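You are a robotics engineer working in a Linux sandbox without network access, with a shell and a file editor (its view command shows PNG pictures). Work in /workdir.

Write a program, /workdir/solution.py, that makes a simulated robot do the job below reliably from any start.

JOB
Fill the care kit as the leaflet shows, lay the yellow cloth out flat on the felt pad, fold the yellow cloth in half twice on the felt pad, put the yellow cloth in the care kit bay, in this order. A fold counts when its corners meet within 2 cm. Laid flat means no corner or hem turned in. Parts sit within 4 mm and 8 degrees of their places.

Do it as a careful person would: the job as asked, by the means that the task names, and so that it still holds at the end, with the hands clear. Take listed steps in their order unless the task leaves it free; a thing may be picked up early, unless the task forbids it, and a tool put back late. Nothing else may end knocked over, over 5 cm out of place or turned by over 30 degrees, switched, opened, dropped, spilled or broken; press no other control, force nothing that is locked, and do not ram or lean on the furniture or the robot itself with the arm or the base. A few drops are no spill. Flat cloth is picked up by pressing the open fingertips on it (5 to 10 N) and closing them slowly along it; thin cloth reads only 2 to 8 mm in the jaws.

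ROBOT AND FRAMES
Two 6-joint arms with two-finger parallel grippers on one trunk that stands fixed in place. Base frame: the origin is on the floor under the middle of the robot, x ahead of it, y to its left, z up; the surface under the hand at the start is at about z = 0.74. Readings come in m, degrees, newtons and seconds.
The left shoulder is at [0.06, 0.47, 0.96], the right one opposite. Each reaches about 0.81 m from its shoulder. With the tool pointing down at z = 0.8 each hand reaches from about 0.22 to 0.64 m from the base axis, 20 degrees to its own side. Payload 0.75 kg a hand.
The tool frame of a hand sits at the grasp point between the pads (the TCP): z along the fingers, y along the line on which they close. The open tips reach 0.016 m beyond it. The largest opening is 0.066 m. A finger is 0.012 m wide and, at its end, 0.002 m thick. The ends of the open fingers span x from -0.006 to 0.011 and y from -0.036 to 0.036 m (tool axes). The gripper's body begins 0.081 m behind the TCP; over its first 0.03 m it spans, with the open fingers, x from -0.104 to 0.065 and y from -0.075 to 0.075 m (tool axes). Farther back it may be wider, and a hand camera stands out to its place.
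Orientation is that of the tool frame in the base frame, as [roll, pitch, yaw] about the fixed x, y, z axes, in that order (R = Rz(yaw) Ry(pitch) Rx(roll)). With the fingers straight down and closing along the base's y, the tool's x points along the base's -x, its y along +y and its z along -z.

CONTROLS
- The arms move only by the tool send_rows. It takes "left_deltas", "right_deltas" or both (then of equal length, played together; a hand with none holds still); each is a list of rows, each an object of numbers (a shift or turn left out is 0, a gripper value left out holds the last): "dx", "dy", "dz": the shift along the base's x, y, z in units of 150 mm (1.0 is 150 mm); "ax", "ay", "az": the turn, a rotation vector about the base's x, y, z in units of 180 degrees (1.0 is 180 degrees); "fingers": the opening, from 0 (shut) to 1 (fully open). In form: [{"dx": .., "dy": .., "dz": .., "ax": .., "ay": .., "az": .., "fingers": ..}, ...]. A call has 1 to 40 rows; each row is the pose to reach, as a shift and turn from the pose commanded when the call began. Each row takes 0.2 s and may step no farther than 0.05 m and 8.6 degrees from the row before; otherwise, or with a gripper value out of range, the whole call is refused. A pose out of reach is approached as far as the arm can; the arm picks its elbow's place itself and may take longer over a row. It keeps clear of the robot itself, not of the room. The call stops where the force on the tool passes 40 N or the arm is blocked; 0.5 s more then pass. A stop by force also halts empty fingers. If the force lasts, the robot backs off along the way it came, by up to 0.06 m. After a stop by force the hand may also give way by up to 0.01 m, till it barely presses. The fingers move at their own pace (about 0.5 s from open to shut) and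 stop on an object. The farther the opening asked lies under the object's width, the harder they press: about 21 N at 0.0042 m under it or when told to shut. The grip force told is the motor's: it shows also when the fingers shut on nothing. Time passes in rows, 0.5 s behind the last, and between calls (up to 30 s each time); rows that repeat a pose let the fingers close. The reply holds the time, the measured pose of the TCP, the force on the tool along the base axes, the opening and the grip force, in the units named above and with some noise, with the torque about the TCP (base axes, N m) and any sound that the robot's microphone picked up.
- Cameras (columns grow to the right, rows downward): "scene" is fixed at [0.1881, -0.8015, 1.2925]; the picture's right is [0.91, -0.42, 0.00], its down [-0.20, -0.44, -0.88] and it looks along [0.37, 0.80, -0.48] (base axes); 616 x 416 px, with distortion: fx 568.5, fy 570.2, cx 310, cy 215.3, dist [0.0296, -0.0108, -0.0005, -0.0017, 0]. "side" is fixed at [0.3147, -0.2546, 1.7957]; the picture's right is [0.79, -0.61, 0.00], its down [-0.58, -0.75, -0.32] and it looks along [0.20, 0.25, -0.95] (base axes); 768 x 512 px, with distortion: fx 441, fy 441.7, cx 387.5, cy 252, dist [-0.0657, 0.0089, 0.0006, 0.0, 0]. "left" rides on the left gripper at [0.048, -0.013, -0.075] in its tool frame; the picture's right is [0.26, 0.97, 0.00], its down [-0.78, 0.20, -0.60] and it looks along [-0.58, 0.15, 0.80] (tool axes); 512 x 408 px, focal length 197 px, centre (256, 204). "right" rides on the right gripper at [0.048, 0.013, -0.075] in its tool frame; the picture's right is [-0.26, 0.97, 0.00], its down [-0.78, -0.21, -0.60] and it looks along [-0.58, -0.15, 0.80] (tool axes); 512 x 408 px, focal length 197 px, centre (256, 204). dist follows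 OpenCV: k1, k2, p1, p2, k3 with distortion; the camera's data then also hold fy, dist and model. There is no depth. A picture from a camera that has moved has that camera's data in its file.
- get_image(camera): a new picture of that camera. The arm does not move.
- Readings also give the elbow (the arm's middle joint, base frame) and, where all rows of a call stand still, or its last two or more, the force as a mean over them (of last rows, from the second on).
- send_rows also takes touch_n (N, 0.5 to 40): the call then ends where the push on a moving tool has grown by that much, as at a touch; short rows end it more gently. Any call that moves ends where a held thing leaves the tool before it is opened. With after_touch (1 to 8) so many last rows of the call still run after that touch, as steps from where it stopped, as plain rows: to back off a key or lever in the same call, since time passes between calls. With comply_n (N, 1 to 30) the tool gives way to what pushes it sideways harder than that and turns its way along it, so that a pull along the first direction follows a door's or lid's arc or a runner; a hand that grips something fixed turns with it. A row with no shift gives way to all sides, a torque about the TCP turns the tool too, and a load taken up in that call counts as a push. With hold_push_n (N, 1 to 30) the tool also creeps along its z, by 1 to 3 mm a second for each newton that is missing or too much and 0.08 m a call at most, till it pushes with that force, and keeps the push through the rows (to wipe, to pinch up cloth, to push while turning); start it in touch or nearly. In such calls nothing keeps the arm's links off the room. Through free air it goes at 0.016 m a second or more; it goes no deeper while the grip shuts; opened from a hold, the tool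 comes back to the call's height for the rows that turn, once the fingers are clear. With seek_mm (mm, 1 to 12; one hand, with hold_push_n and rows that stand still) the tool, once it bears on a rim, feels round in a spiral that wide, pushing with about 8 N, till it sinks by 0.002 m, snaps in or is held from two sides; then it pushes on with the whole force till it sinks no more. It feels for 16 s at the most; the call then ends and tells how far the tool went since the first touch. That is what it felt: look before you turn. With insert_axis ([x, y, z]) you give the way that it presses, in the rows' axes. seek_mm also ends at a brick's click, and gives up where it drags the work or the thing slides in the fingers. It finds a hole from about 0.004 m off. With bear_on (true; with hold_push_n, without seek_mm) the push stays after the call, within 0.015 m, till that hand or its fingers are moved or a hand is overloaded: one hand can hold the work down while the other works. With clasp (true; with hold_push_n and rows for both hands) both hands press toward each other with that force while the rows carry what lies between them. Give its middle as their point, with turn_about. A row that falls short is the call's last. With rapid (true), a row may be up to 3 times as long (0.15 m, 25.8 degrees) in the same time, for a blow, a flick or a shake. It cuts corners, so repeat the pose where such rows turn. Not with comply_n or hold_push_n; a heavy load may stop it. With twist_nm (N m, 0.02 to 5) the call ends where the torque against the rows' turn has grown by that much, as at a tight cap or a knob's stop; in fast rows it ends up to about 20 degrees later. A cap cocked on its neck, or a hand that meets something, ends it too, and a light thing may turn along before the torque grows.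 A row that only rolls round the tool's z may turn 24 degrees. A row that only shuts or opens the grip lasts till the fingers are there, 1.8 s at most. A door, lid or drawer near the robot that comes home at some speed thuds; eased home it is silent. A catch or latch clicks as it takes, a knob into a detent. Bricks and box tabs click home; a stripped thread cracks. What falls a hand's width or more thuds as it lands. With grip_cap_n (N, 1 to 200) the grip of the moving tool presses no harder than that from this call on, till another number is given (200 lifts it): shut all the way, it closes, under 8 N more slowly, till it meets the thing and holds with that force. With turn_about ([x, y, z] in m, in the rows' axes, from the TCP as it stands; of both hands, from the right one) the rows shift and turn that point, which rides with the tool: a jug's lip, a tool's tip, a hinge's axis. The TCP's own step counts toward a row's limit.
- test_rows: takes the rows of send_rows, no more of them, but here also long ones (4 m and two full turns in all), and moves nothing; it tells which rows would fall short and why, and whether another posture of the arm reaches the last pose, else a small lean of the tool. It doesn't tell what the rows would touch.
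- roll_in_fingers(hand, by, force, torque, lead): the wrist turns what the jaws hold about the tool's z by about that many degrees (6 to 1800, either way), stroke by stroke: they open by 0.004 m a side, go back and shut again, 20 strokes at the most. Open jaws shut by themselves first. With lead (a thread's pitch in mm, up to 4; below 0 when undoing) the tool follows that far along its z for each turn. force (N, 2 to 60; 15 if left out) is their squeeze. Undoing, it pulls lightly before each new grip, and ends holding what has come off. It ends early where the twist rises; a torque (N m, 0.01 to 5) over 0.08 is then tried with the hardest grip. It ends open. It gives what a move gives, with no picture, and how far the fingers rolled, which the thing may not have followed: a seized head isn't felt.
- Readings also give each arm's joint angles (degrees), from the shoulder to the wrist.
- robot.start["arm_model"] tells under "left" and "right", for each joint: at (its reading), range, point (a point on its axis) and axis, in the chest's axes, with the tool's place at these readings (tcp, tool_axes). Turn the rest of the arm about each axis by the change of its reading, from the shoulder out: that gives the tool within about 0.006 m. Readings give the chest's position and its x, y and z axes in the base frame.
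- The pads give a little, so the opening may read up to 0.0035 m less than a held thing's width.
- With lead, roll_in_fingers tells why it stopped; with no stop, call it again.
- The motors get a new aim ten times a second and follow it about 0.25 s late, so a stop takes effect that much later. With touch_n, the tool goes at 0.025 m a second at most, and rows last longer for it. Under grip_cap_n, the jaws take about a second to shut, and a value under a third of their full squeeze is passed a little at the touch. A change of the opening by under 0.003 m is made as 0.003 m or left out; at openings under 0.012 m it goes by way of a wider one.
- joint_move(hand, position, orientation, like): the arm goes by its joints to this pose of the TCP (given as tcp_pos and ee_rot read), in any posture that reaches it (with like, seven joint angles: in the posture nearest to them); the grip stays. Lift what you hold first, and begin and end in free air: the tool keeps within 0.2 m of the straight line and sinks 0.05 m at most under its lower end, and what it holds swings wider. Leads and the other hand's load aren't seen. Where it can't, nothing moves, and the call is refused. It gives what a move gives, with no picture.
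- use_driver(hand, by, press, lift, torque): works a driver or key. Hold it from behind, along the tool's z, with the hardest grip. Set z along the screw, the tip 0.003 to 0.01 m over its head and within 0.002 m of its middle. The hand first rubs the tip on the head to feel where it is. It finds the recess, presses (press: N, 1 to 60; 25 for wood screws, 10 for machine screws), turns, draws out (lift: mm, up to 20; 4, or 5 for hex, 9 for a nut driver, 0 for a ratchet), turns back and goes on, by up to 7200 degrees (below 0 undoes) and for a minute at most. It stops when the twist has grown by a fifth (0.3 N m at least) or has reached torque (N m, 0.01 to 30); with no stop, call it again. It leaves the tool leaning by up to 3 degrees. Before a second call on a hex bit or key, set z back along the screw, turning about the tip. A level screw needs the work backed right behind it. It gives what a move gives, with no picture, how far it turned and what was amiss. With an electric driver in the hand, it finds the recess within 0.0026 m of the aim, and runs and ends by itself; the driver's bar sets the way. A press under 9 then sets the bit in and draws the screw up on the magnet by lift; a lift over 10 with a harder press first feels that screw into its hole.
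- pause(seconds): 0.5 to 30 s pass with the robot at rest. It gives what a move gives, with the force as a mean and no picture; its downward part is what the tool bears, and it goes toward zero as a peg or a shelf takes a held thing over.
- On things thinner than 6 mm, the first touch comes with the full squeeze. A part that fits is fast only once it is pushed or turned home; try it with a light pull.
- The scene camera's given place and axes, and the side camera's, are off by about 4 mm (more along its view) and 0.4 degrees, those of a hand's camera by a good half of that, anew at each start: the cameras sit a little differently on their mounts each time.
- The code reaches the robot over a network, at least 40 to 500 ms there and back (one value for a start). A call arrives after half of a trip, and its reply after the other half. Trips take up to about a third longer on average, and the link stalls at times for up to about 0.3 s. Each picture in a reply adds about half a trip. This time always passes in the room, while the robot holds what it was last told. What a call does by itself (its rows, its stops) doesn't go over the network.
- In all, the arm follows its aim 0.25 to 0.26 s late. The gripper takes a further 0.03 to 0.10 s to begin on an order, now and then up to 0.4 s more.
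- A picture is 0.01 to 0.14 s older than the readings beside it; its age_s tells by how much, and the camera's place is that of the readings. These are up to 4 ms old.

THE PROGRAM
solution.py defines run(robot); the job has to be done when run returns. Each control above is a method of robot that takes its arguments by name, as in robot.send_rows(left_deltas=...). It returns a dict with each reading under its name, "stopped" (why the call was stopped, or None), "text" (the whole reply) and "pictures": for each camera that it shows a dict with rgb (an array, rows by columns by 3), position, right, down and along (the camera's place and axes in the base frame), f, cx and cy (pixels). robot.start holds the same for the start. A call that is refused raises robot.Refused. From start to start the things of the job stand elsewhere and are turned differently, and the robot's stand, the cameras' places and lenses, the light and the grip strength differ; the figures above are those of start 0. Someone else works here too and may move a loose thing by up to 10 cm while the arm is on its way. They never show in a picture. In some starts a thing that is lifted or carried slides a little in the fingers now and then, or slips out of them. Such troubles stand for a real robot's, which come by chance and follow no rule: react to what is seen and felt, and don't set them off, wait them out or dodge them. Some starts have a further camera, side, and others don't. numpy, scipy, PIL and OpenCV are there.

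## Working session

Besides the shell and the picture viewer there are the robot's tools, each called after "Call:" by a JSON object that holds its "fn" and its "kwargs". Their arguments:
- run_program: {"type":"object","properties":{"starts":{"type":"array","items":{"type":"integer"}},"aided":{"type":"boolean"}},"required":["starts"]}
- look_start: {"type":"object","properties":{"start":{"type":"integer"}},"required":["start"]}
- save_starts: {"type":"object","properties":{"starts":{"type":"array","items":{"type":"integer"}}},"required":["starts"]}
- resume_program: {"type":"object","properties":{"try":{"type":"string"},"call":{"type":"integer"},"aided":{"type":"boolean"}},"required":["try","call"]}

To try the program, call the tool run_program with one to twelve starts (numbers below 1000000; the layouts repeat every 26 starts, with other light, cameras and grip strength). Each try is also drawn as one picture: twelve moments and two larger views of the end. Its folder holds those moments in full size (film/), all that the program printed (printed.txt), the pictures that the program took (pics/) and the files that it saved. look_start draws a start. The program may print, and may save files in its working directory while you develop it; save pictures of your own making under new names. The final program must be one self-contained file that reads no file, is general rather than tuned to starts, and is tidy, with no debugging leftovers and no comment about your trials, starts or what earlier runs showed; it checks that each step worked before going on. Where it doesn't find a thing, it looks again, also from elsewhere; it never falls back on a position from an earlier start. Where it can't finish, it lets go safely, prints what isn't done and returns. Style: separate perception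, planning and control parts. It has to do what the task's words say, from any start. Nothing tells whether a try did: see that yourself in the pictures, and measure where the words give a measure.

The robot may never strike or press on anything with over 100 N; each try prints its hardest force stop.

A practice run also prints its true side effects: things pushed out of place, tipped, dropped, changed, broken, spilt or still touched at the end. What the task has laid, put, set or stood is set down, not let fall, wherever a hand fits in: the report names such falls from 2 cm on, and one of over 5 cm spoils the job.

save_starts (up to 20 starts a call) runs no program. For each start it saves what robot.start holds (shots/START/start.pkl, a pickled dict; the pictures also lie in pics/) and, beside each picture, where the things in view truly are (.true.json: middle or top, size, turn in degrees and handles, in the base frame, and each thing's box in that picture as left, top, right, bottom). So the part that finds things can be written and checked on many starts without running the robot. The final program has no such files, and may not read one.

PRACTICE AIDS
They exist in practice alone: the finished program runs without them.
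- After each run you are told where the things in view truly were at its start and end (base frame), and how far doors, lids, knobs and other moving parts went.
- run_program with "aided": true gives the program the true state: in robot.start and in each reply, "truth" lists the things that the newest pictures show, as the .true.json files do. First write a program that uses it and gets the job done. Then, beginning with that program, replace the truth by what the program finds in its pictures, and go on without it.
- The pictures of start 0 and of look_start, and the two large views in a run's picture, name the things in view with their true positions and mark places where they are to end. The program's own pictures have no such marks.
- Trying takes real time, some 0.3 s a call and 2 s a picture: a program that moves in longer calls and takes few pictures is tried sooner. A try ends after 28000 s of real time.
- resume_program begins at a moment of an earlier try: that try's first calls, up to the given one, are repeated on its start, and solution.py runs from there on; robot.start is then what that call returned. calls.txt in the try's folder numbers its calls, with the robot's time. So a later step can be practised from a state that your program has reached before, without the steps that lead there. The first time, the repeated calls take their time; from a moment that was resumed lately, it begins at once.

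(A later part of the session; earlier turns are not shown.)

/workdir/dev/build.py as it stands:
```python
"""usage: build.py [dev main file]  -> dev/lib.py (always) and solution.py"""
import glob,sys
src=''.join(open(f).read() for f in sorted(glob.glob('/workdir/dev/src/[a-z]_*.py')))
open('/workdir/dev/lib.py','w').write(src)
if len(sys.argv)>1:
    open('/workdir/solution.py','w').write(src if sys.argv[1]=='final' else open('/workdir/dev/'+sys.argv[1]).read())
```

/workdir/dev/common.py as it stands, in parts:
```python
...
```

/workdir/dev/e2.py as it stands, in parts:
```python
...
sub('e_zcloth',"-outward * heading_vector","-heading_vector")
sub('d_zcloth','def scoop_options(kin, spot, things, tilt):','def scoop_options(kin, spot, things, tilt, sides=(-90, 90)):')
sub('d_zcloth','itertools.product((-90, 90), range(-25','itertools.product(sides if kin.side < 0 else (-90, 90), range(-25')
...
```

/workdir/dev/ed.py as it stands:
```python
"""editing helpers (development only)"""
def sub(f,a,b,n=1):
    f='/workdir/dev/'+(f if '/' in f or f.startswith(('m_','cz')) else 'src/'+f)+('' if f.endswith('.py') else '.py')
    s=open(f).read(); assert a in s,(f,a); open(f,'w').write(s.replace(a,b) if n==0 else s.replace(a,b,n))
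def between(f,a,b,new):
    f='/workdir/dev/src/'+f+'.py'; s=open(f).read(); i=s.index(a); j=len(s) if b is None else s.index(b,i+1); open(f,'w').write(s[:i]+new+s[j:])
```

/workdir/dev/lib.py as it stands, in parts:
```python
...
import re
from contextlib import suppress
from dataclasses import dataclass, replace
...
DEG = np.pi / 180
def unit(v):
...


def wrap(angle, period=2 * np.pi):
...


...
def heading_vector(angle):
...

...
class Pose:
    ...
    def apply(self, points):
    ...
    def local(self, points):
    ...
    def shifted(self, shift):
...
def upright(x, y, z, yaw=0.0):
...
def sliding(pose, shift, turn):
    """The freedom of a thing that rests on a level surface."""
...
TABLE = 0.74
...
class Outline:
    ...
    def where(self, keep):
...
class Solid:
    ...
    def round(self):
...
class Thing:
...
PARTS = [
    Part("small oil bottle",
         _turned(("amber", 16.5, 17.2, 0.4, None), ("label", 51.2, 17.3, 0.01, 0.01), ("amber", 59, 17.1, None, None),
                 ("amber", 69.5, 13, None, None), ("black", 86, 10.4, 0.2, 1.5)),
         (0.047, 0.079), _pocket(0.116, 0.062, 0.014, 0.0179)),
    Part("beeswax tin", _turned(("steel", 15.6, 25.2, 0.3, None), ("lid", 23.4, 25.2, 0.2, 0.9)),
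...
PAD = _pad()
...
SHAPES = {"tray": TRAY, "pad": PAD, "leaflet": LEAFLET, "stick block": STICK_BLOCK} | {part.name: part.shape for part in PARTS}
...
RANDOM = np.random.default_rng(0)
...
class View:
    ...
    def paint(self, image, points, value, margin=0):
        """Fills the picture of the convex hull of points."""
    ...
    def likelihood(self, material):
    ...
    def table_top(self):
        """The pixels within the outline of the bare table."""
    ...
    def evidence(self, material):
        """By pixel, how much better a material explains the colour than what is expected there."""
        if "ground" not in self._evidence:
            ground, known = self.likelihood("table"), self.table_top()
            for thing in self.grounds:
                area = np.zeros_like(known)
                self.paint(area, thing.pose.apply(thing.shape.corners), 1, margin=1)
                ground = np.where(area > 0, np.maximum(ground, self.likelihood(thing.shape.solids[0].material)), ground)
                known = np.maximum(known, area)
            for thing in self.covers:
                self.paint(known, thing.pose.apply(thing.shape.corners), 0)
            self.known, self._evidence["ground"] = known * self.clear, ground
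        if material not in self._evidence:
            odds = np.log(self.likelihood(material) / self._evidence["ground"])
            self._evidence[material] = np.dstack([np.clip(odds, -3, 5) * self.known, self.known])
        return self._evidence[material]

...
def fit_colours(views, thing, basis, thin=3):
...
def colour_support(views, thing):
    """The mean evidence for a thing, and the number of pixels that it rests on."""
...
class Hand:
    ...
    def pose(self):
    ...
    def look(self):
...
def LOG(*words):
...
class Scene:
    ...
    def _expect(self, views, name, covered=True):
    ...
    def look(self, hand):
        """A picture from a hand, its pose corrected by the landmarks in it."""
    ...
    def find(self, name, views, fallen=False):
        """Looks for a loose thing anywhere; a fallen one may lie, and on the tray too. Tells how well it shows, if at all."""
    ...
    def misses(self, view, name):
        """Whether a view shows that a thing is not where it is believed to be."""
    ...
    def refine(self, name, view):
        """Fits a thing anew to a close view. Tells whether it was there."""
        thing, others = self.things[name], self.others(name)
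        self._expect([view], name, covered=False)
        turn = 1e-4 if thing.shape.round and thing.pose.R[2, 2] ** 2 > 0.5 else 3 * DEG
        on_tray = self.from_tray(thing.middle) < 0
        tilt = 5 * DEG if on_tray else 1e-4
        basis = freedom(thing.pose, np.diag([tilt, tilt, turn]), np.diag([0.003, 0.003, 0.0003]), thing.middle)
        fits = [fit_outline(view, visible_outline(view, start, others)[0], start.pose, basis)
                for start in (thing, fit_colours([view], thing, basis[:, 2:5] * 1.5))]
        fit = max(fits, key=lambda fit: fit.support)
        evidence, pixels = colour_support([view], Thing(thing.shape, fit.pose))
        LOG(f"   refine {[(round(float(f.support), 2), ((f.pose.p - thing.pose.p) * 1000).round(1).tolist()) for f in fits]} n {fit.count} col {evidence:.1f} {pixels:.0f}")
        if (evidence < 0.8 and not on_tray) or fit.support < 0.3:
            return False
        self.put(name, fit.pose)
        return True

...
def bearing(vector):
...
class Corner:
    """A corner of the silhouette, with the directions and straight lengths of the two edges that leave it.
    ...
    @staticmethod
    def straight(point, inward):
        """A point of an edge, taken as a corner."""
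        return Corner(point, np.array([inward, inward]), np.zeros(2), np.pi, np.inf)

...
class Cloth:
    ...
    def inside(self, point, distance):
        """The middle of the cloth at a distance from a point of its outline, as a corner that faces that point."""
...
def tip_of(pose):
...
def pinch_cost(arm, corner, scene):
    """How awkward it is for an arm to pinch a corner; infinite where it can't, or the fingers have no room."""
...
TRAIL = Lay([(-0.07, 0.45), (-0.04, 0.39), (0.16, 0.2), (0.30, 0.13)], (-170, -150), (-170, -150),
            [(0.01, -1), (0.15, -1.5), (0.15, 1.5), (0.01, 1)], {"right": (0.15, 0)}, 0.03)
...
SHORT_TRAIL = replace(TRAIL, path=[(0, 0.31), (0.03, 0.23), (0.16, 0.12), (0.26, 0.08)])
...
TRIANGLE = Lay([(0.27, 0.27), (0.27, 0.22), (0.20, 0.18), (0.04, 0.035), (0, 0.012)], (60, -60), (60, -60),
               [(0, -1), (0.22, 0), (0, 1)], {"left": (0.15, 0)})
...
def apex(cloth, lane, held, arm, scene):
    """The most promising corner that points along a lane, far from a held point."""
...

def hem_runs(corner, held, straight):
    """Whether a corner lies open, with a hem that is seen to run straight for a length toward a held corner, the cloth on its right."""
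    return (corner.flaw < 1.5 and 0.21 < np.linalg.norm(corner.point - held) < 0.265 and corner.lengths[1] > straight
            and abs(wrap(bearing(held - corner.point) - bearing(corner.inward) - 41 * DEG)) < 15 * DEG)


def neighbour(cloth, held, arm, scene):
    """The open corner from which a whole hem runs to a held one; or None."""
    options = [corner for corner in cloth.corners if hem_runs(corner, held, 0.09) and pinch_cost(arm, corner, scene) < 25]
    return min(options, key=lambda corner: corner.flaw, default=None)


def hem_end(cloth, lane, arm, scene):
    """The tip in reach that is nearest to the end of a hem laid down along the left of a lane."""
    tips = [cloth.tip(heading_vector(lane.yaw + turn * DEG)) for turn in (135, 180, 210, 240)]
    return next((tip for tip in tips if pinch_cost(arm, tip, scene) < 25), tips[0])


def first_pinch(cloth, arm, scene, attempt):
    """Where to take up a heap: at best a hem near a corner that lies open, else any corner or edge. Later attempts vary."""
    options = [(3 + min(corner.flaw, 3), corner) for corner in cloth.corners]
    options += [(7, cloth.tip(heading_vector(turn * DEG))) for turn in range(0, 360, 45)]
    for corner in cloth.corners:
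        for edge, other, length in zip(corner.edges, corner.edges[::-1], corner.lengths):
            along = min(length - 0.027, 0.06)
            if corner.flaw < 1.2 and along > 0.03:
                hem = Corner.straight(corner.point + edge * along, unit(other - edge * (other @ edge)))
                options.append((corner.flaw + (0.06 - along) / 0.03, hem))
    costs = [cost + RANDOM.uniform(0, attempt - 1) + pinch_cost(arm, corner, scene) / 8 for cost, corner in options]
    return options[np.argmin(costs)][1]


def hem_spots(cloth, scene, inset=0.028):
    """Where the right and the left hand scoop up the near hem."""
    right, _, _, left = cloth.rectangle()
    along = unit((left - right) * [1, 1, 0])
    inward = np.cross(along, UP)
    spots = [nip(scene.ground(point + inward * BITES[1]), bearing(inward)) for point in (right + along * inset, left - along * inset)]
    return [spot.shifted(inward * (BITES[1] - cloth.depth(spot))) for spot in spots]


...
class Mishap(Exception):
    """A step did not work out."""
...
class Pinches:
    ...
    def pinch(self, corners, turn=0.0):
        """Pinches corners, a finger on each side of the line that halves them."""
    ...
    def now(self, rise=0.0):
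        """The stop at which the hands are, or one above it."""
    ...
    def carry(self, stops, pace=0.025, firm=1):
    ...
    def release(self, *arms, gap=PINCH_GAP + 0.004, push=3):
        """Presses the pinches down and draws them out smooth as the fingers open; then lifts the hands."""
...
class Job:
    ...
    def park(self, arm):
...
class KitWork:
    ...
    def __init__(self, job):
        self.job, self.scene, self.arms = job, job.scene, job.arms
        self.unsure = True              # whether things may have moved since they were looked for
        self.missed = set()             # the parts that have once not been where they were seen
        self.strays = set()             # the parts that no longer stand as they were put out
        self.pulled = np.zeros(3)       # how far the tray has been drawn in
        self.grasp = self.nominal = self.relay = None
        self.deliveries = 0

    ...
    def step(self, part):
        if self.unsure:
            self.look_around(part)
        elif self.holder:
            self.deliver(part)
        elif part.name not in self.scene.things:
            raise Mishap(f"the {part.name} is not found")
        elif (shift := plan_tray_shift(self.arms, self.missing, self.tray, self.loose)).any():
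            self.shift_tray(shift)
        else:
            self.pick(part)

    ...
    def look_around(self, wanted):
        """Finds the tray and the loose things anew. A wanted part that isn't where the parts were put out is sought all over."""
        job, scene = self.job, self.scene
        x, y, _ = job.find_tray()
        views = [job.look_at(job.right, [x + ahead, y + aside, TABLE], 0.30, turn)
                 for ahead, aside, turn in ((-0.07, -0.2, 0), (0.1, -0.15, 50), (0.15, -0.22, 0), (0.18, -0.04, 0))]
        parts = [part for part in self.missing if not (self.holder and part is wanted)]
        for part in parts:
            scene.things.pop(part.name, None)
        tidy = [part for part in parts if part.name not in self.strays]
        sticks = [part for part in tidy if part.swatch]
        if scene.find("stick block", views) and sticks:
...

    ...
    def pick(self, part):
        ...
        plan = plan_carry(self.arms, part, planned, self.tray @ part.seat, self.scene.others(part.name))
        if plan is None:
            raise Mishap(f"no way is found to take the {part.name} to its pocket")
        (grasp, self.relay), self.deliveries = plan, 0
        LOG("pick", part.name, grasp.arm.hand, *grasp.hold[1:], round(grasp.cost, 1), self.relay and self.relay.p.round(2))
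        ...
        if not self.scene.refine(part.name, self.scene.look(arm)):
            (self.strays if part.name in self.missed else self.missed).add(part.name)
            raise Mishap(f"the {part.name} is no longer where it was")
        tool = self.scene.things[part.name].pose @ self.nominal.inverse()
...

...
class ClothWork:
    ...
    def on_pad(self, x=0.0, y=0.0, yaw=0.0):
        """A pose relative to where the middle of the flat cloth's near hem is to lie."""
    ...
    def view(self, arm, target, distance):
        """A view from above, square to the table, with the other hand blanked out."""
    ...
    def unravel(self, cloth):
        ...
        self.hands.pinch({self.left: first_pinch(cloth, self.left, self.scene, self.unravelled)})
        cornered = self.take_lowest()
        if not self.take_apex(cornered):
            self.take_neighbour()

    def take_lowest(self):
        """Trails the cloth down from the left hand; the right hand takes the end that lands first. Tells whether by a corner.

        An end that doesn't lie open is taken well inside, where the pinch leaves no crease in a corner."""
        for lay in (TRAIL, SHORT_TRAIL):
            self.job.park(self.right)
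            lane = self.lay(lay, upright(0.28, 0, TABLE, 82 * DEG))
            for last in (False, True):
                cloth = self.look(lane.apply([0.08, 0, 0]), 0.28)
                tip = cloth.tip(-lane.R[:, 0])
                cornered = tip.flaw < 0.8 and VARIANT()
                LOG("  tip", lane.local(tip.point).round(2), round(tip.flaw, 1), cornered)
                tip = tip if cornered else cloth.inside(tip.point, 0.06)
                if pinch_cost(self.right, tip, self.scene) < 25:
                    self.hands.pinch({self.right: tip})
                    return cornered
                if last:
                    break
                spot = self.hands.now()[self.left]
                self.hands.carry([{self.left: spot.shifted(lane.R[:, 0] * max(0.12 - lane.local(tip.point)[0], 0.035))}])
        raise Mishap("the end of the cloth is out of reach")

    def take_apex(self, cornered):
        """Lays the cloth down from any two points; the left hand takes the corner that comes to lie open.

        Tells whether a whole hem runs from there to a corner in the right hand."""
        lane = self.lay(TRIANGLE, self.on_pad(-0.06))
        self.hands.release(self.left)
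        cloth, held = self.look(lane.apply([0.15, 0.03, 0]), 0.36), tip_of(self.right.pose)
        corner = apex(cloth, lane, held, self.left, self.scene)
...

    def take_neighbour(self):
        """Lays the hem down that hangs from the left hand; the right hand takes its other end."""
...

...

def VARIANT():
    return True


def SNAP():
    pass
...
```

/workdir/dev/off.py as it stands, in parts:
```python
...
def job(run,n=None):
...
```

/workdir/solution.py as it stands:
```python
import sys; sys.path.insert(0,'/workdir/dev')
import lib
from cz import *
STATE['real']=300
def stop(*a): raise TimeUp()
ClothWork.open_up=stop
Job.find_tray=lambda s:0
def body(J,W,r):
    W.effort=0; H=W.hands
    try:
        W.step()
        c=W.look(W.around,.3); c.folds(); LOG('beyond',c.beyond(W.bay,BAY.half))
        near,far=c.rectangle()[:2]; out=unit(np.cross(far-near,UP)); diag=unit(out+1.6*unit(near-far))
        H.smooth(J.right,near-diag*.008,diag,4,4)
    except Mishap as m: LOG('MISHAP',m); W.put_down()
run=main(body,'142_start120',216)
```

View /workdir/view/a.png

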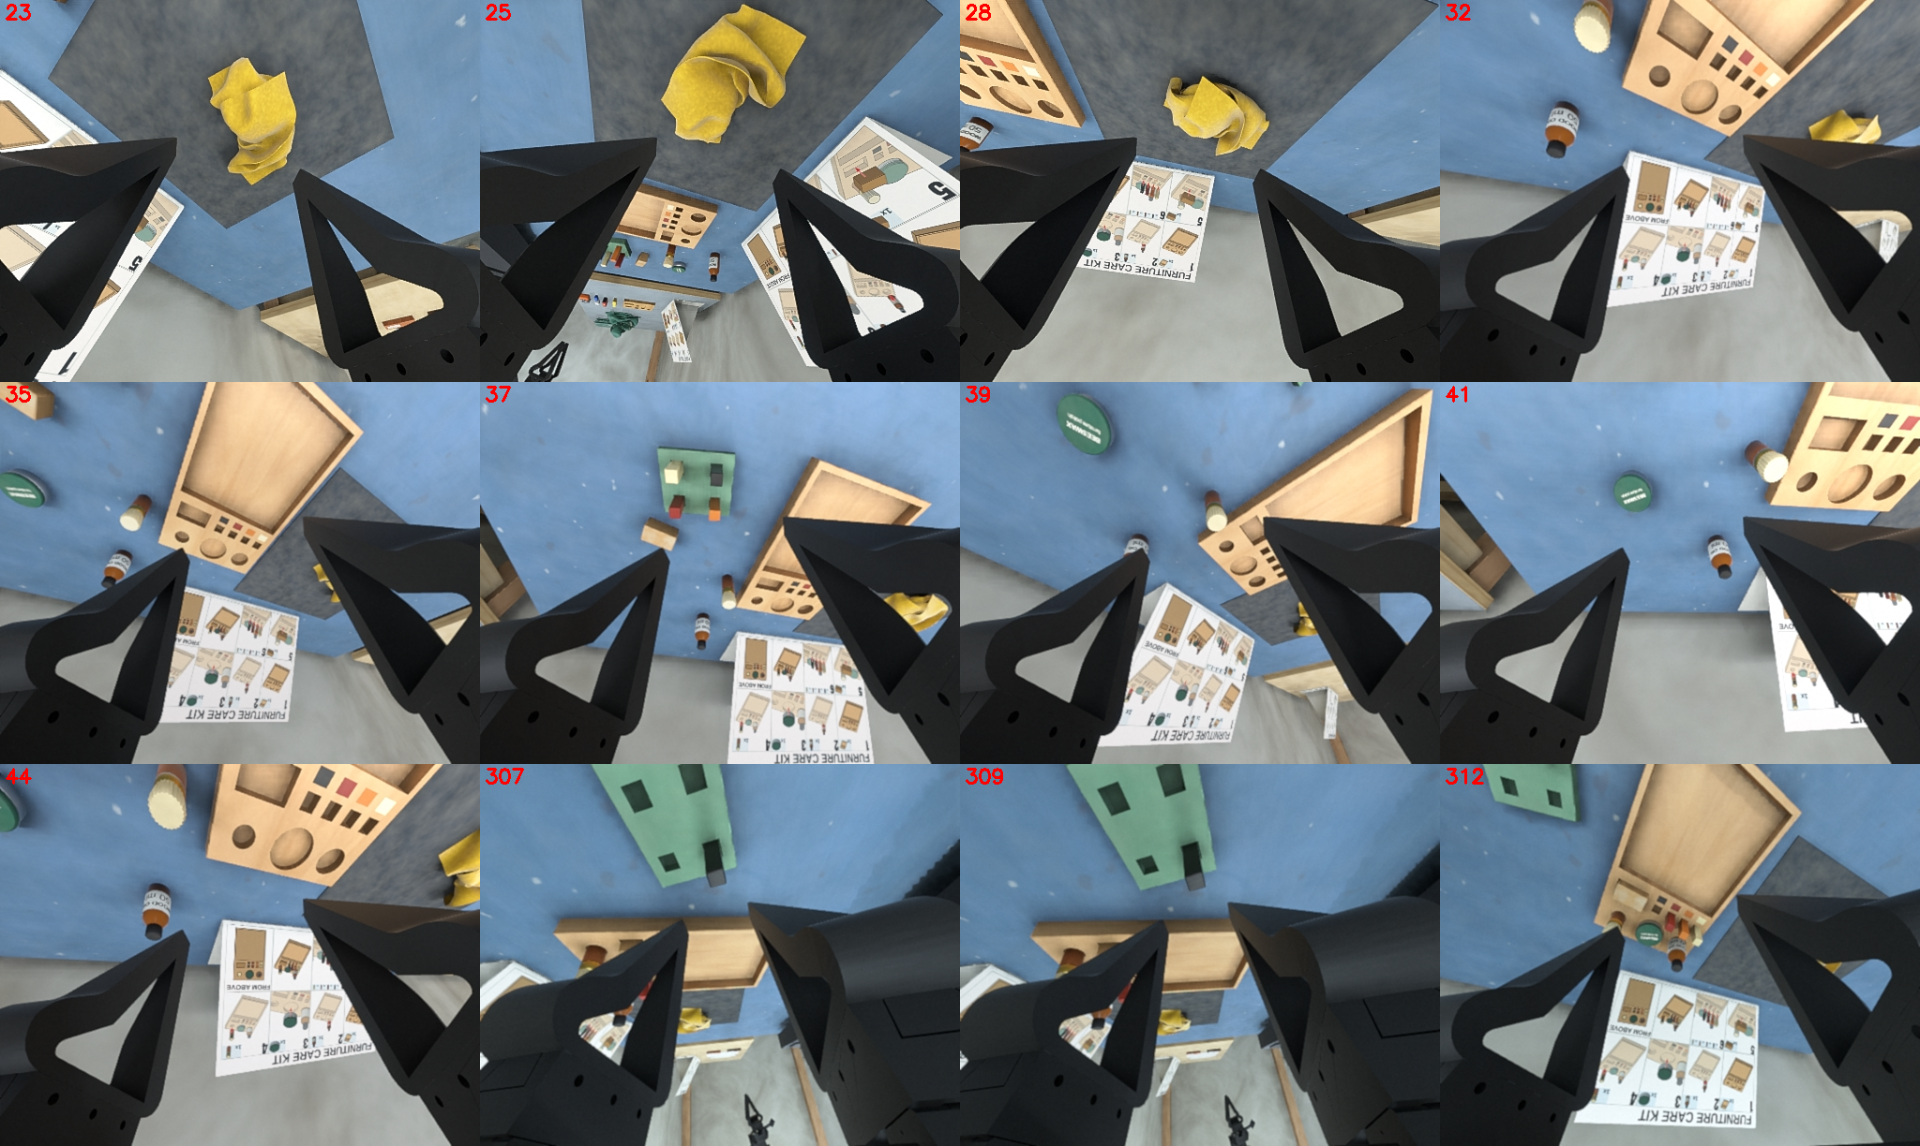

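```bash
cd /workdir/dev; cat > t.py <<'EOF'
import pickle,sys,numpy as np,cv2,glob
from off import *
import lib; lib.LOG=lambda *a:None
for run in ('136_start78','136_start80','136_start85','136_start92'):
    J,L=job(run,30)
    es=[e for e in L if e['tag']=='black filler stick'][:2]
    if not es: continue
    J,L=job(run,es[0]['n'])
    for e in es:
        v=view(J,e); th=J.scene.things.get('black filler stick')
        if th is None:
            t=e['truth']['black filler stick']; th=Thing(SHAPES['black filler stick'],upright(*t['centre'][:2],t['foot_top_z'][0],t['yaw']*DEG))
        J.scene._expect([v],'black filler stick',covered=False)
        th=fit_colours([v],th,sliding(th.pose,.004,DEG))
        m=np.zeros_like(v.clear); v.paint(m,th.pose.apply(th.shape.corners*[.6,.6,.8]+[0,0,.01]),1)
        px=v.rgb[m>0]; lg=np.log(px+8); tone=np.c_[lg[:,0]-lg[:,1],lg[:,2]-lg[:,1],np.log(px.mean(1)+8)]
        print(run,e['n'],np.percentile(tone,[10,50,90],axis=0).round(2).T.tolist(),colour_support([v],th),[round(float(np.median(v.likelihood(k)[m>0])),2) for k in ('black','green','table')])
EOF
PYTHONPATH=.:$PYTHONPATH python t.py; grep -n '"black"' src/*.py; awk '/pick black/{f=1} f' ../runs/136_start78/log.txt | head -30 | cut -c1-170; grep -E "touch|floor|^pick|^\[" ../runs/136_start80/log.txt | sed -n 30,90p | cut -c1-100
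```

```text
136_start78 307 [[0.02, 0.02, 0.03], [-0.07, -0.07, -0.06], [5.23, 5.33, 5.4]] (np.float64(2.176203090736164), np.float64(93.07336140493207)) [0.35, 0.06, 0.05]
136_start78 309 [[0.02, 0.02, 0.03], [-0.07, -0.07, -0.06], [5.19, 5.26, 5.33]] (np.float64(2.252825089489109), np.float64(87.40089861692229)) [0.46, 0.06, 0.05]
136_start80 307 [[0.21, 0.83, 0.95], [-0.37, -0.3, -0.23], [4.09, 4.41, 5.28]] (np.float64(-1.4714208534648654), np.float64(436.96591481019146)) [0.05, 0.05, 0.05]
136_start80 309 [[0.19, 0.83, 0.94], [-0.37, -0.29, -0.13], [4.02, 4.33, 5.27]] (np.float64(-1.6447501998880307), np.float64(363.8770113953767)) [0.05, 0.05, 0.05]
136_start85 247 [[-0.09, -0.03, 0.03], [-0.07, 0.01, 0.05], [3.09, 3.36, 3.56]] (np.float64(0.0), np.float64(0.0)) [9.16, 0.05, 0.05]
136_start85 249 [[-0.1, -0.01, 0.07], [-0.08, -0.02, 0.06], [2.96, 3.21, 3.72]] (np.float64(0.0), np.float64(0.0)) [4.77, 0.05, 0.05]
136_start92 468 [[-0.05, -0.04, 0.16], [-0.19, 0.04, 0.05], [3.99, 4.05, 4.55]] (np.float64(-2.0198654428921214), np.float64(41.2160846333634)) [14.54, 0.05, 0.05]
136_start92 470 [[-0.04, -0.02, 0.17], [-0.22, 0.03, 0.05], [3.99, 4.04, 4.75]] (np.float64(-2.085653096950789), np.float64(47.57965944693657)) [15.82, 0.05, 0.05]
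src/b_models.py:21:    "black": ([-0.03, -0.04, 3.92], [0.055, 0.062, 0.42]),
src/b_models.py:232:                 ("amber", 69.5, 13, None, None), ("black", 86, 10.4, 0.2, 1.5)),
src/b_models.py:244:    _stick("black", -0.007, (-0.7, -0.3, 0)),
pick black filler stick right 0 20.0 0.049 0.7 None
   weak black filler stick 0.1 1077
   refine [(0.78, [-1.0, 0.8, -0.0]), (0.72, [-1.0, 0.8, -0.0])] n 29 col 0.7 1098
MISHAP the black filler stick is no longer where it was
[309] t=419 black filler stick
   find stick block [8.] [ 0.462 -0.318  0.749] 4.7 7415
   reg right pad r0 sup 0.78 n 62 chi 0.7
   stick black filler stick [-4.3 -4.3 -4.2  1.1]
[325] t=439 black filler stick
pick black filler stick right 0 20.0 0.049 0.7 None
   weak black filler stick -0.1 1069
   reg right tray r0 sup 0.75 n 92 chi 0.4
   refine [(0.65, [1.7, 1.3, 0.0]), (0.7, [1.8, 1.3, -0.0])] n 23 col 0.6 1087
MISHAP the black filler stick is no longer where it was
[330] t=444 black filler stick
   find stick block [7.9] [ 0.462 -0.317  0.749] 4.7 7411
   find black filler stick [4.7 5.3] [ 0.863 -0.133  0.747] 1.9 430
[342] t=457 black filler stick
MISHAP no way is found to take the black filler stick to its pocket
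[342] t=457 black filler stick
   find stick block [7.9] [ 0.462 -0.317  0.749] 4.7 7407
   find black filler stick [4.9 5.5] [ 0.846 -0.136  0.747] 2.1 425
[354] t=482 black filler stick
MISHAP no way is found to take the black filler stick to its pocket
[354] t=482 black filler stick
   find stick block [8.] [ 0.462 -0.317  0.749] 4.7 7417
   find black filler stick [4.4 5.1] [ 0.844 -0.136  0.747] 1.9 444
[366] t=509 black filler stick
MISHAP no way is found to take the black filler stick to its pocket
[366] t=509 black filler stick
  touch 0 [-0.9 -0.4] [2.4 2.1] 0.2
  touch 1 [0.8 0.4] [2.5 2.4] 0.1
  touch 2 [ 0.8 -1.1] [2.4 0.2] 0.3
  touch 3 [0.3 1.7] [1.2 3. ] 0.5
  touch 4 [-2.  -0.3] [-1.   0.4] -0.1
  touch 5 [ 0.8 -2.6] [ 2.7 -0.3] -0.4
  touch 6 [-0.1  2.4] [1.5 3. ] -0.2
  touch 7 [-1. -2.] [-0.2 -1.2] -0.2
  touch 8 [2.4 0.1] [5.  1.9] 0.0
  touch 9 [-2.6  1.3] [-0.9  2.9] 0.0
  touch 10 [ 1.2 -2.7] [ 0.1 -1.3] 5.2
  floor [ 0.6 -0.6  0.4]
[257] t=450 red filler stick
pick red filler stick right 0 35.0 0.049 1.4 None
[267] t=467 red filler stick
  touch 0 [0.4 1. ] [2. 2.] 0.5
  touch 1 [1.3 0.6] [1.3 1.5] 0.6
  touch 2 [ 1.7 -0.7] [ 1.8 -0.6] 0.7
  touch 3 [1.3 0.6] [2.  1.7] 0.5
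  touch 4 [-0.2 -1.3] [-1.1 -1.5] 5.5
  floor [ 0.9 -0.3 -0.4]
[304] t=527 black filler stick
pick black filler stick right 0 25.0 0.049 0.9 None
[314] t=545 black filler stick
  touch 0 [ 0.2 -0.2] [1.  1.2] 1.4
  touch 1 [-0.6 -0.3] [1. 1.] 1.6
  touch 2 [ 0.7 -1.3] [ 1.6 -0.2] -0.9
  touch 3 [2.2 0.6] [2.7 2.7] 1.5
  touch 4 [-1.5 -0.7] [-0.7 -0.7] 0.0
  touch 5 [ 2.7 -1.1] [ 0.5 -1.7] 7.4
  floor [1.1 0.1 0.2]
[356] t=613 inspect
[376] t=655 take_lowest
[390] t=690 take_apex
[412] t=742 take_neighbour
[432] t=788 lay_flat
[448] t=830 slide
[458] t=848 slide
[469] t=868 fold_once
[509] t=951 lower_hem
[546] t=1020 fold_again
```

```bash
cd /workdir/dev; cat > e.py <<'EOF'
from ed import *
sub('c_perception','''            ground, known = self.likelihood("table"), self.table_top()''','''            ground, known = np.maximum(self.likelihood("table"), self.likelihood("cloth")), self.table_top()''')
sub('c_perception','if (evidence < 0.8 and not on_tray) or fit.support < 0.3:','if (evidence < (-0.3 if fit.support > 0.6 else 0.8) and not on_tray) or fit.support < 0.3:')
sub('f_job','''        self.missed = set()             # the parts that have once not been where they were seen
        self.strays = set()             # the parts that no longer stand as they were put out
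''','''        self.misses = Counter()         # how often a part couldn't be taken where it was seen
        self.strays = set()             # the parts that have been taken from where they were put out
''')
sub('f_job','''        tidy = [part for part in parts if part.name not in self.strays]''','''        tidy = [part for part in parts if part.name not in self.strays and self.misses[part.name] % 3 < 2]''')
sub('f_job','''        if plan is None:
            raise''','''        if plan is None:
            self.misses[part.name] += 1
            raise''')
sub('f_job','''            (self.strays if part.name in self.missed else self.missed).add(part.name)
''','''            self.misses[part.name] += 1
''')
sub('f_job','''        elif part.name not in self.scene.things:
            raise''','''        elif part.name not in self.scene.things:
            self.misses[part.name] += 1
            raise''')
EOF
PYTHONPATH=. python e.py; head -22 src/a_geometry.py; sed -i 's/^from contextlib/from collections import Counter\nfrom contextlib/' src/a_geometry.py; python build.py; cat > t.py <<'EOF'
import pickle,sys,numpy as np,cv2,glob
from off import *
import lib
J,L=job('136_start78',30)
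e=[e for e in L if e['n']==309][0]; v=view(J,e)
px=v.rgb[90:122,243:252].reshape(-1,3); lg=np.log(px+8); tone=np.c_[lg[:,0]-lg[:,1],lg[:,2]-lg[:,1],np.log(px.mean(1)+8)]
print(np.percentile(tone,[10,50,90],axis=0).round(2).T.tolist())
for run in ('136_start92','136_start78','136_start80','136_start85'):
    J,L=job(run,35); es=[e for e in L if e['tag']=='small oil bottle' and e['cam']=='right'][1:5]
    views=[]
    lib.LOG=lambda *a:None
    for e in es:
        J.link.readings=e['read']; J.link.picture=lambda c,e=e:e['pic']; views.append(J.scene.look(J.right))
    lib.LOG=print; print(run,[e['n'] for e in es])
    J.scene.find('stick block',views)
    for p in PARTS[:4]: J.scene.find(p.name,views); print('      true',es[0]['truth'][p.name]['centre'])
EOF
PYTHONPATH=.:$PYTHONPATH python t.py; for s in 78 80 85; do grep "find " ../runs/136_start$s/log.txt | sed -n 2,6p; done
```

```text
import itertools
import re
from contextlib import suppress
from dataclasses import dataclass, replace

import cv2
import numpy as np
from scipy import ndimage
from scipy.optimize import linear_sum_assignment
from scipy.spatial.distance import cdist
from scipy.spatial.transform import Rotation

# ======================================================================================
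# Geometry and kinematics
# ======================================================================================

UP = np.array([0.0, 0.0, 1.0])
DEG = np.pi / 180


def unit(v):
    v = np.asarray(v, float)
[[-0.21, -0.18, -0.01], [-0.2, -0.17, -0.04], [3.69, 3.72, 4.28]]
136_start92 [37, 39, 41, 44]
   find stick block [3.5] [ 0.426 -0.269  0.749] 3.8 5364
   find small oil bottle [8.7] [ 0.74  -0.182  0.783] 2.8 3466
      true [0.729, -0.186, 0.783]
   find beeswax tin [9.8] [ 0.651 -0.325  0.752] 3.7 5734
      true [0.642, -0.327, 0.752]
   find round wax dauber [12.2] [ 0.591 -0.168  0.776] 3.6 4852
      true [0.582, -0.171, 0.776]
   find cork rubbing block [2.8] [ 0.518 -0.31   0.756] 3.4 943
      true [0.507, -0.312, 0.756]
136_start78 [37, 39, 41, 44]
   find stick block [6.1] [ 0.462 -0.316  0.749] 3.6 7362
   find small oil bottle [8.2] [ 0.744 -0.205  0.783] 2.9 2645
      true [0.746, -0.207, 0.783]
   find beeswax tin [13.1] [ 0.702 -0.354  0.752] 3.7 5504
      true [0.707, -0.354, 0.752]
   find round wax dauber [13.5] [ 0.667 -0.285  0.776] 4.1 3736
      true [0.672, -0.287, 0.776]
   find cork rubbing block [11.2] [ 0.623 -0.388  0.756] 3.4 5548
      true [0.629, -0.389, 0.756]
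136_start80 [37, 39, 41, 44]
   find stick block [5.1] [ 0.426 -0.249  0.749] 2.9 9903
   find small oil bottle [9.6] [ 0.765 -0.2    0.783] 3.0 2777
      true [0.761, -0.21, 0.783]
   find beeswax tin [12.1] [ 0.689 -0.238  0.752] 3.7 4760
      true [0.686, -0.246, 0.752]
   find round wax dauber [13.1] [ 0.616 -0.233  0.776] 4.1 4857
      true [0.613, -0.239, 0.776]
   find cork rubbing block [8.] [ 0.582 -0.319  0.756] 3.4 4348
      true [0.578, -0.328, 0.756]
136_start85 [37, 39, 41, 44]
   find stick block [6.2] [ 0.461 -0.336  0.749] 3.6 9012
   find small oil bottle [9.3] [ 0.748 -0.34   0.783] 2.8 4507
      true [0.747, -0.333, 0.783]
   find beeswax tin [14.] [ 0.638 -0.432  0.752] 4.1 6330
      true [0.64, -0.425, 0.752]
   find round wax dauber [13.4] [ 0.612 -0.355  0.776] 4.0 4525
      true [0.612, -0.349, 0.776]
   find cork rubbing block [4.2] [ 0.556 -0.437  0.756] 2.4 2686
      true [0.552, -0.434, 0.756]
   find stick block [6.1] [ 0.466 -0.317  0.749] 3.6 7446
   find small oil bottle [8.6] [ 0.744 -0.203  0.783] 3.0 2669
   find beeswax tin [13.4] [ 0.703 -0.353  0.752] 3.8 5451
   find round wax dauber [14.3] [ 0.668 -0.284  0.776] 4.3 3727
   find cork rubbing block [13.7] [ 0.626 -0.388  0.756] 4.0 5536
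   find stick block [6.3] [ 0.433 -0.252  0.749] 3.6 9684
   find small oil bottle [10.] [ 0.767 -0.199  0.783] 3.1 2748
   find beeswax tin [12.4] [ 0.69  -0.237  0.752] 3.8 4737
   find round wax dauber [14.4] [ 0.617 -0.232  0.776] 4.3 5018
   find cork rubbing block [9.7] [ 0.584 -0.318  0.756] 4.1 4388
   find stick block [6.3] [ 0.461 -0.336  0.749] 3.6 9041
   find small oil bottle [9.6] [ 0.747 -0.341  0.783] 2.9 4554
   find beeswax tin [14.] [ 0.638 -0.432  0.752] 4.1 6339
   find round wax dauber [14.] [ 0.612 -0.355  0.776] 4.2 4655
   find cork rubbing block [5.2] [ 0.556 -0.438  0.756] 2.9 2740
```

```bash
cd /workdir/dev; cat > e.py <<'EOF'
from ed import *
sub('c_perception','''np.maximum(self.likelihood("table"), self.likelihood("cloth")), self.table_top()''','''self.likelihood("table"), self.table_top()''')
sub('c_perception','''                ground = np.where(area > 0, np.maximum(ground, self.likelihood(thing.shape.solids[0].material)), ground)
''','''                for expected in [thing.shape.solids[0].material] + ["cloth"] * (thing.shape is PAD):
                    ground = np.where(area > 0, np.maximum(ground, self.likelihood(expected)), ground)
''')
sub('b_models','"black": ([-0.03, -0.04, 3.92], [0.055, 0.062, 0.42])','"black": ([-0.05, -0.06, 3.90], [0.080, 0.078, 0.42])')
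# unravelling
between('g_cloth','        cornered = self.take_lowest()','    def take_neighbour','''        self.take_lowest()
        self.take_apex()
        self.take_neighbour()

    def take_lowest(self):
        """Trails the cloth down from the left hand; the right hand takes the end that lands first."""
        for lay in (TRAIL, SHORT_TRAIL):
            self.job.park(self.right)
            lane = self.lay(lay, upright(0.28, 0, TABLE, 82 * DEG))
            for last in (False, True):
                cloth = self.look(lane.apply([0.08, 0, 0]), 0.28)
                tip = cloth.tip(-lane.R[:, 0])
                hold = end_pinch(cloth, tip, self.right, self.scene)
                LOG("  tip", lane.local(tip.point).round(2), round(tip.flaw, 1), hold and ("tip" if hold is tip else "hem" if hold.flaw < 9 else "ins") + "...")
                if hold:
                    return self.hands.pinch({self.right: hold})
                beyond = lane.local(tip.point)[0]
                if last or beyond > 0.12:
                    break
                spot = self.hands.now()[self.left]
                self.hands.carry([{self.left: spot.shifted(lane.R[:, 0] * max(0.12 - beyond, 0.035))}])
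        raise Mishap("the end of the cloth is out of reach")

    def take_apex(self):
        """Lays the cloth down from any two points; the left hand takes the corner that comes to lie open."""
        lane = self.lay(TRIANGLE, self.on_pad(-0.06))
        self.hands.release(self.left)
        cloth = self.look(lane.apply([0.15, 0.03, 0]), 0.36)
        corner = apex(cloth, lane, tip_of(self.right.pose), self.left, self.scene)
        LOG("  apex", lane.local(corner.point).round(2), corner.lengths.round(2), round(corner.flaw, 1), "T" if corner.flaw < 1 else "F")
        self.hands.pinch({self.left: corner}, turn=135 * DEG)

''')
between('d_zcloth','def hem_runs(','def hem_end(','''def neighbour(cloth, held, arm, scene):
    """The open corner from which a whole hem runs straight to a held one, with the cloth on its right; or None."""
    options = [corner for corner in cloth.corners
               if corner.flaw < 1.5 and 0.21 < np.linalg.norm(corner.point - held) < 0.265 and corner.lengths[1] > 0.09
               and abs(wrap(bearing(held - corner.point) - bearing(corner.inward) - 41 * DEG)) < 15 * DEG and pinch_cost(arm, corner, scene) < 25]
    return min(options, key=lambda corner: corner.flaw, default=None)


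''')
between('d_zcloth','def first_pinch(','def hem_spots(','''def hems_beside(corner):
    """Points of the hems beside a corner that lies open. A pinch there leaves no crease in the corner itself."""
    hems = []
    for edge, other, length in zip(corner.edges, corner.edges[::-1], corner.lengths):
        along = min(length - 0.027, 0.06)
        if corner.flaw < 1.2 and along > 0.03:
            inward = unit(other - edge * (other @ edge))
            hems.append(Corner.straight(corner.point + edge * along, inward, corner.flaw + (0.06 - along) / 0.03))
    return hems


def first_pinch(cloth, arm, scene, attempt):
    """Where to take up a heap: at best a hem near a corner that lies open, else any corner or edge. Later attempts vary."""
    options = [(3 + min(corner.flaw, 3), corner) for corner in cloth.corners]
    options += [(7, cloth.tip(heading_vector(turn * DEG))) for turn in range(0, 360, 45)]
    options += [(hem.flaw, hem) for corner in cloth.corners for hem in hems_beside(corner)]
    costs = [cost + RANDOM.uniform(0, attempt - 1) + pinch_cost(arm, corner, scene) / 8 for cost, corner in options]
    return options[np.argmin(costs)][1]


def end_pinch(cloth, tip, arm, scene):
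    """Where to take a trailed cloth near its tip: by a hem, else well inside, else at the tip; None if out of reach."""
    hems = sorted(hems_beside(tip), key=lambda hem: hem.flaw + pinch_cost(arm, hem, scene) / 8)
    return next((hold for hold in (*hems, cloth.inside(tip.point, 0.05), tip) if pinch_cost(arm, hold, scene) < 25), None)


''')
sub('c_sight','''    def straight(point, inward):
        """A point of an edge, taken as a corner."""
        return Corner(point, np.array([inward, inward]), np.zeros(2), np.pi, np.inf)''','''    def straight(point, inward, flaw=np.inf):
        """A point of an edge, taken as a corner."""
        return Corner(point, np.array([inward, inward]), np.zeros(2), np.pi, flaw)''')
sub('g_cloth','''def VARIANT():
    return True


''','')
EOF
PYTHONPATH=. python e.py; python build.py; for s in 105 107; do grep -E "^shape|mend|slide|^\[" ../runs/142_start$s/log.txt | cut -c1-260 | sed -n 5,40p; done;  PYTHONPATH=.:$PYTHONPATH python shows.py 142_105:108-165,142_107:105-215,142_109:145-170,142_120:110-140 7 274
```

```text
[95] t=175 lay_flat
shape 0.974 [285. 276.] [275, 274, 259, 271] 0.97 [0.2, 0.6, 2.3, 0.3] [[1, 1], [1, -2], [-1, 18], [3, 1]] (1.0, [[0, 0, 0], [263, -23, 1], [274, -277, 1], [0, -271, 3]], [254, 264, 271, 274, 361, 390])
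[111] t=207 mend
  mend True 2.3 [-21.  -7.] [-16. -13.] [20, 24, -4]
shape 0.894 [279. 279.] [276, 233, 243, 271] 0.9 [0.3, 0.7, inf, 0.2] [[1, 1], [2, -2], [15, 1], [3, 1]] (0.91, [[0, 0, 0], [226, -49, 1], [274, -276, 1], [0, -271, 3]], [231, 232, 271, 274, 317, 389])
[124] t=223 mend
  mend False inf [-41. -50.] [-42. -49.] [57, 51, -4]
shape 0.989 [281. 283.] [279, 282, 265, 269] 0.97 [0.3, 0.7, 2.0, 0.3] [[1, 1], [4, 0], [3, 16], [4, 1]] (1.0, [[0, 0, 0], [265, -7, 1], [278, -273, 1], [2, -269, 3]], [265, 266, 269, 276, 371, 390])
[137] t=241 slide
  slide [0.565 0.158 0.744] [ 0.084 -0.     0.   ] -1
shape 0.983 [283. 281.] [279, 265, 275, 267] 0.97 [0.3, 0.8, 2.6, 0.4] [[0, -1], [2, -3], [17, -2], [3, 2]] (0.98, [[0, 0, 0], [260, -17, -4], [268, -281, -4], [-8, -264, 2]], [261, 264, 264, 277, 365, 388])
[149] t=257 mend
  mend False 2.6 [ -6. -16.] [ -9. -13.] [23, 13, -4]
shape 0.998 [282. 282.] [280, 265, 279, 273] 0.98 [0.3, 0.7, 2.0, 0.3] [[0, -1], [2, -2], [19, -3], [2, 2]] (1.0, [[0, 0, 0], [262, -20, -2], [265, -285, -2], [-12, -269, 4]], [263, 265, 269, 278, 370, 389])
[162] t=274 fold_once
[191] t=322 lower_hem
[197] t=340 lower_hem
shape 0.506 [141. 289.] [140, 287, 132, 282] 0.97 [0.3, 0.5, 1.0, 0.5] [[0, -1], [138, -8], [131, 14], [0, 4]] (0.52, [[0, 0, 0], [-2, -6, 1], [8, -277, -5], [10, -264, -5]], [6, 13, 258, 264, 271, 277])
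[232] t=393 fold_again
shape 0.264 [149. 142.] [139, 140, 141, 141] 0.98 [0.4, 0.5, 0.9, 0.4] [[0, -1], [127, 1], [132, 128], [-9, 124]] (0.27, [[0, 0, 0], [-9, 13, -2], [-12, -3, -9], [-9, 3, -7]], [7, 11, 12, 15, 16, 18])
[263] t=440 stow
shape 0.252 [144. 148.] [144, 130, 140, 124] 0.92 [2.6, 0.6, 0.5, 0.3] [[-17, 9], [109, 38], [69, 162], [-42, 125]] (0.23, [[0, 0, 0], [-17, 9, -7], [-8, 6, -25], [7, 6, -26]], [15, 20, 20, 27, 28, 31])
[285] t=472 stow
shape 0.232 [137. 142.] [108, 139, 134, 138] 0.93 [3.0, 0.6, 0.5, 0.4] [[13, 0], [106, 23], [76, 159], [-31, 116]] (0.21, [[0, 0, 0], [-13, 11, -12], [-2, 0, -18], [11, -3, -13]], [14, 17, 17, 18, 21, 28])
[94] t=183 lay_flat
shape 0.964 [286. 278.] [273, 254, 262, 271] 0.95 [0.3, 1.1, inf, 0.3] [[4, -1], [9, -9], [23, 8], [6, -3]] (0.95, [[0, 0, 0], [22, 235, -13], [-215, 311, -11], [-263, 43, -14]], [236, 249, 267, 272, 344, 378])
[110] t=218 mend
[110] t=218 slide
  slide [0.464 0.355 0.744] [0.   0.04 0.  ] -11
shape 0.966 [279. 283.] [276, 255, 258, 271] 0.96 [0.4, 0.5, inf, 0.4] [[3, -3], [12, -8], [22, 10], [5, -3]] (0.97, [[0, 0, 0], [22, 235, -19], [-211, 312, -17], [-263, 46, -20]], [237, 245, 268, 271, 342, 377])
[124] t=236 mend
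  mend True inf [-17. -20.] [-19. -18.] [43, 27, -4]
shape 0.855 [276. 282.] [277, 243, 212, 270] 0.86 [0.4, 0.5, 1.8, 0.4] [[3, -3], [11, -7], [6, 5], [5, -4]] (0.85, [[0, 0, 0], [-13, 230, -18], [-212, 312, -17], [-264, 46, -19]], [215, 231, 269, 271, 311, 378])
[141] t=260 mend
  mend False 1.8 [-65. -41.] [-61. -46.] [77, 32, -4]
shape 0.979 [277. 282.] [277, 266, 272, 272] 0.98 [0.4, 0.5, 0.8, 0.5] [[4, -1], [14, -9], [4, -3], [6, -3]] (0.99, [[0, 0, 0], [83, 250, -23], [-181, 324, -22], [-258, 63, -24]], [264, 267, 272, 274, 372, 389])
[157] t=282 slide
  slide [0.488 0.398 0.744] [0.    0.064 0.   ] -17
shape 0.978 [277. 284.] [274, 277, 276, 273] 0.98 [0.5, 0.6, 0.7, 0.4] [[4, -3], [7, -5], [8, -1], [6, -3]] (0.99, [[0, 0, 0], [75, 262, -9], [-190, 334, -7], [-260, 72, -10]], [270, 271, 273, 275, 384, 385])
[171] t=302 slide
  slide [0.563 0.33  0.744] [0.106 0.01  0.   ] -16
shape 0.971 [284. 282.] [280, 283, 275, 258] 0.95 [0.6, 0.7, 0.8, 0.3] [[2, -5], [9, -7], [7, 0], [4, -2]] (0.97, [[0, 0, 0], [64, 270, -8], [-205, 317, -4], [-263, 69, -5]], [255, 272, 273, 278, 378, 384])
[184] t=321 mend
  mend False 0.6 [  9. -12.] [ -1. -12.] [9, -18, -7]
shape 0.969 [283. 283.] [278, 280, 273, 257] 0.95 [0.5, 0.6, 0.9, 0.3] [[2, -5], [9, -7], [4, -3], [4, -2]] (0.97, [[0, 0, 0], [64, 270, -8], [-205, 317, -4], [-262, 70, -4]], [253, 271, 273, 278, 378, 382])
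[199] t=342 mend
  mend False 0.5 [  5. -16.] [ -1. -16.] [4, -21, -8]
17
```

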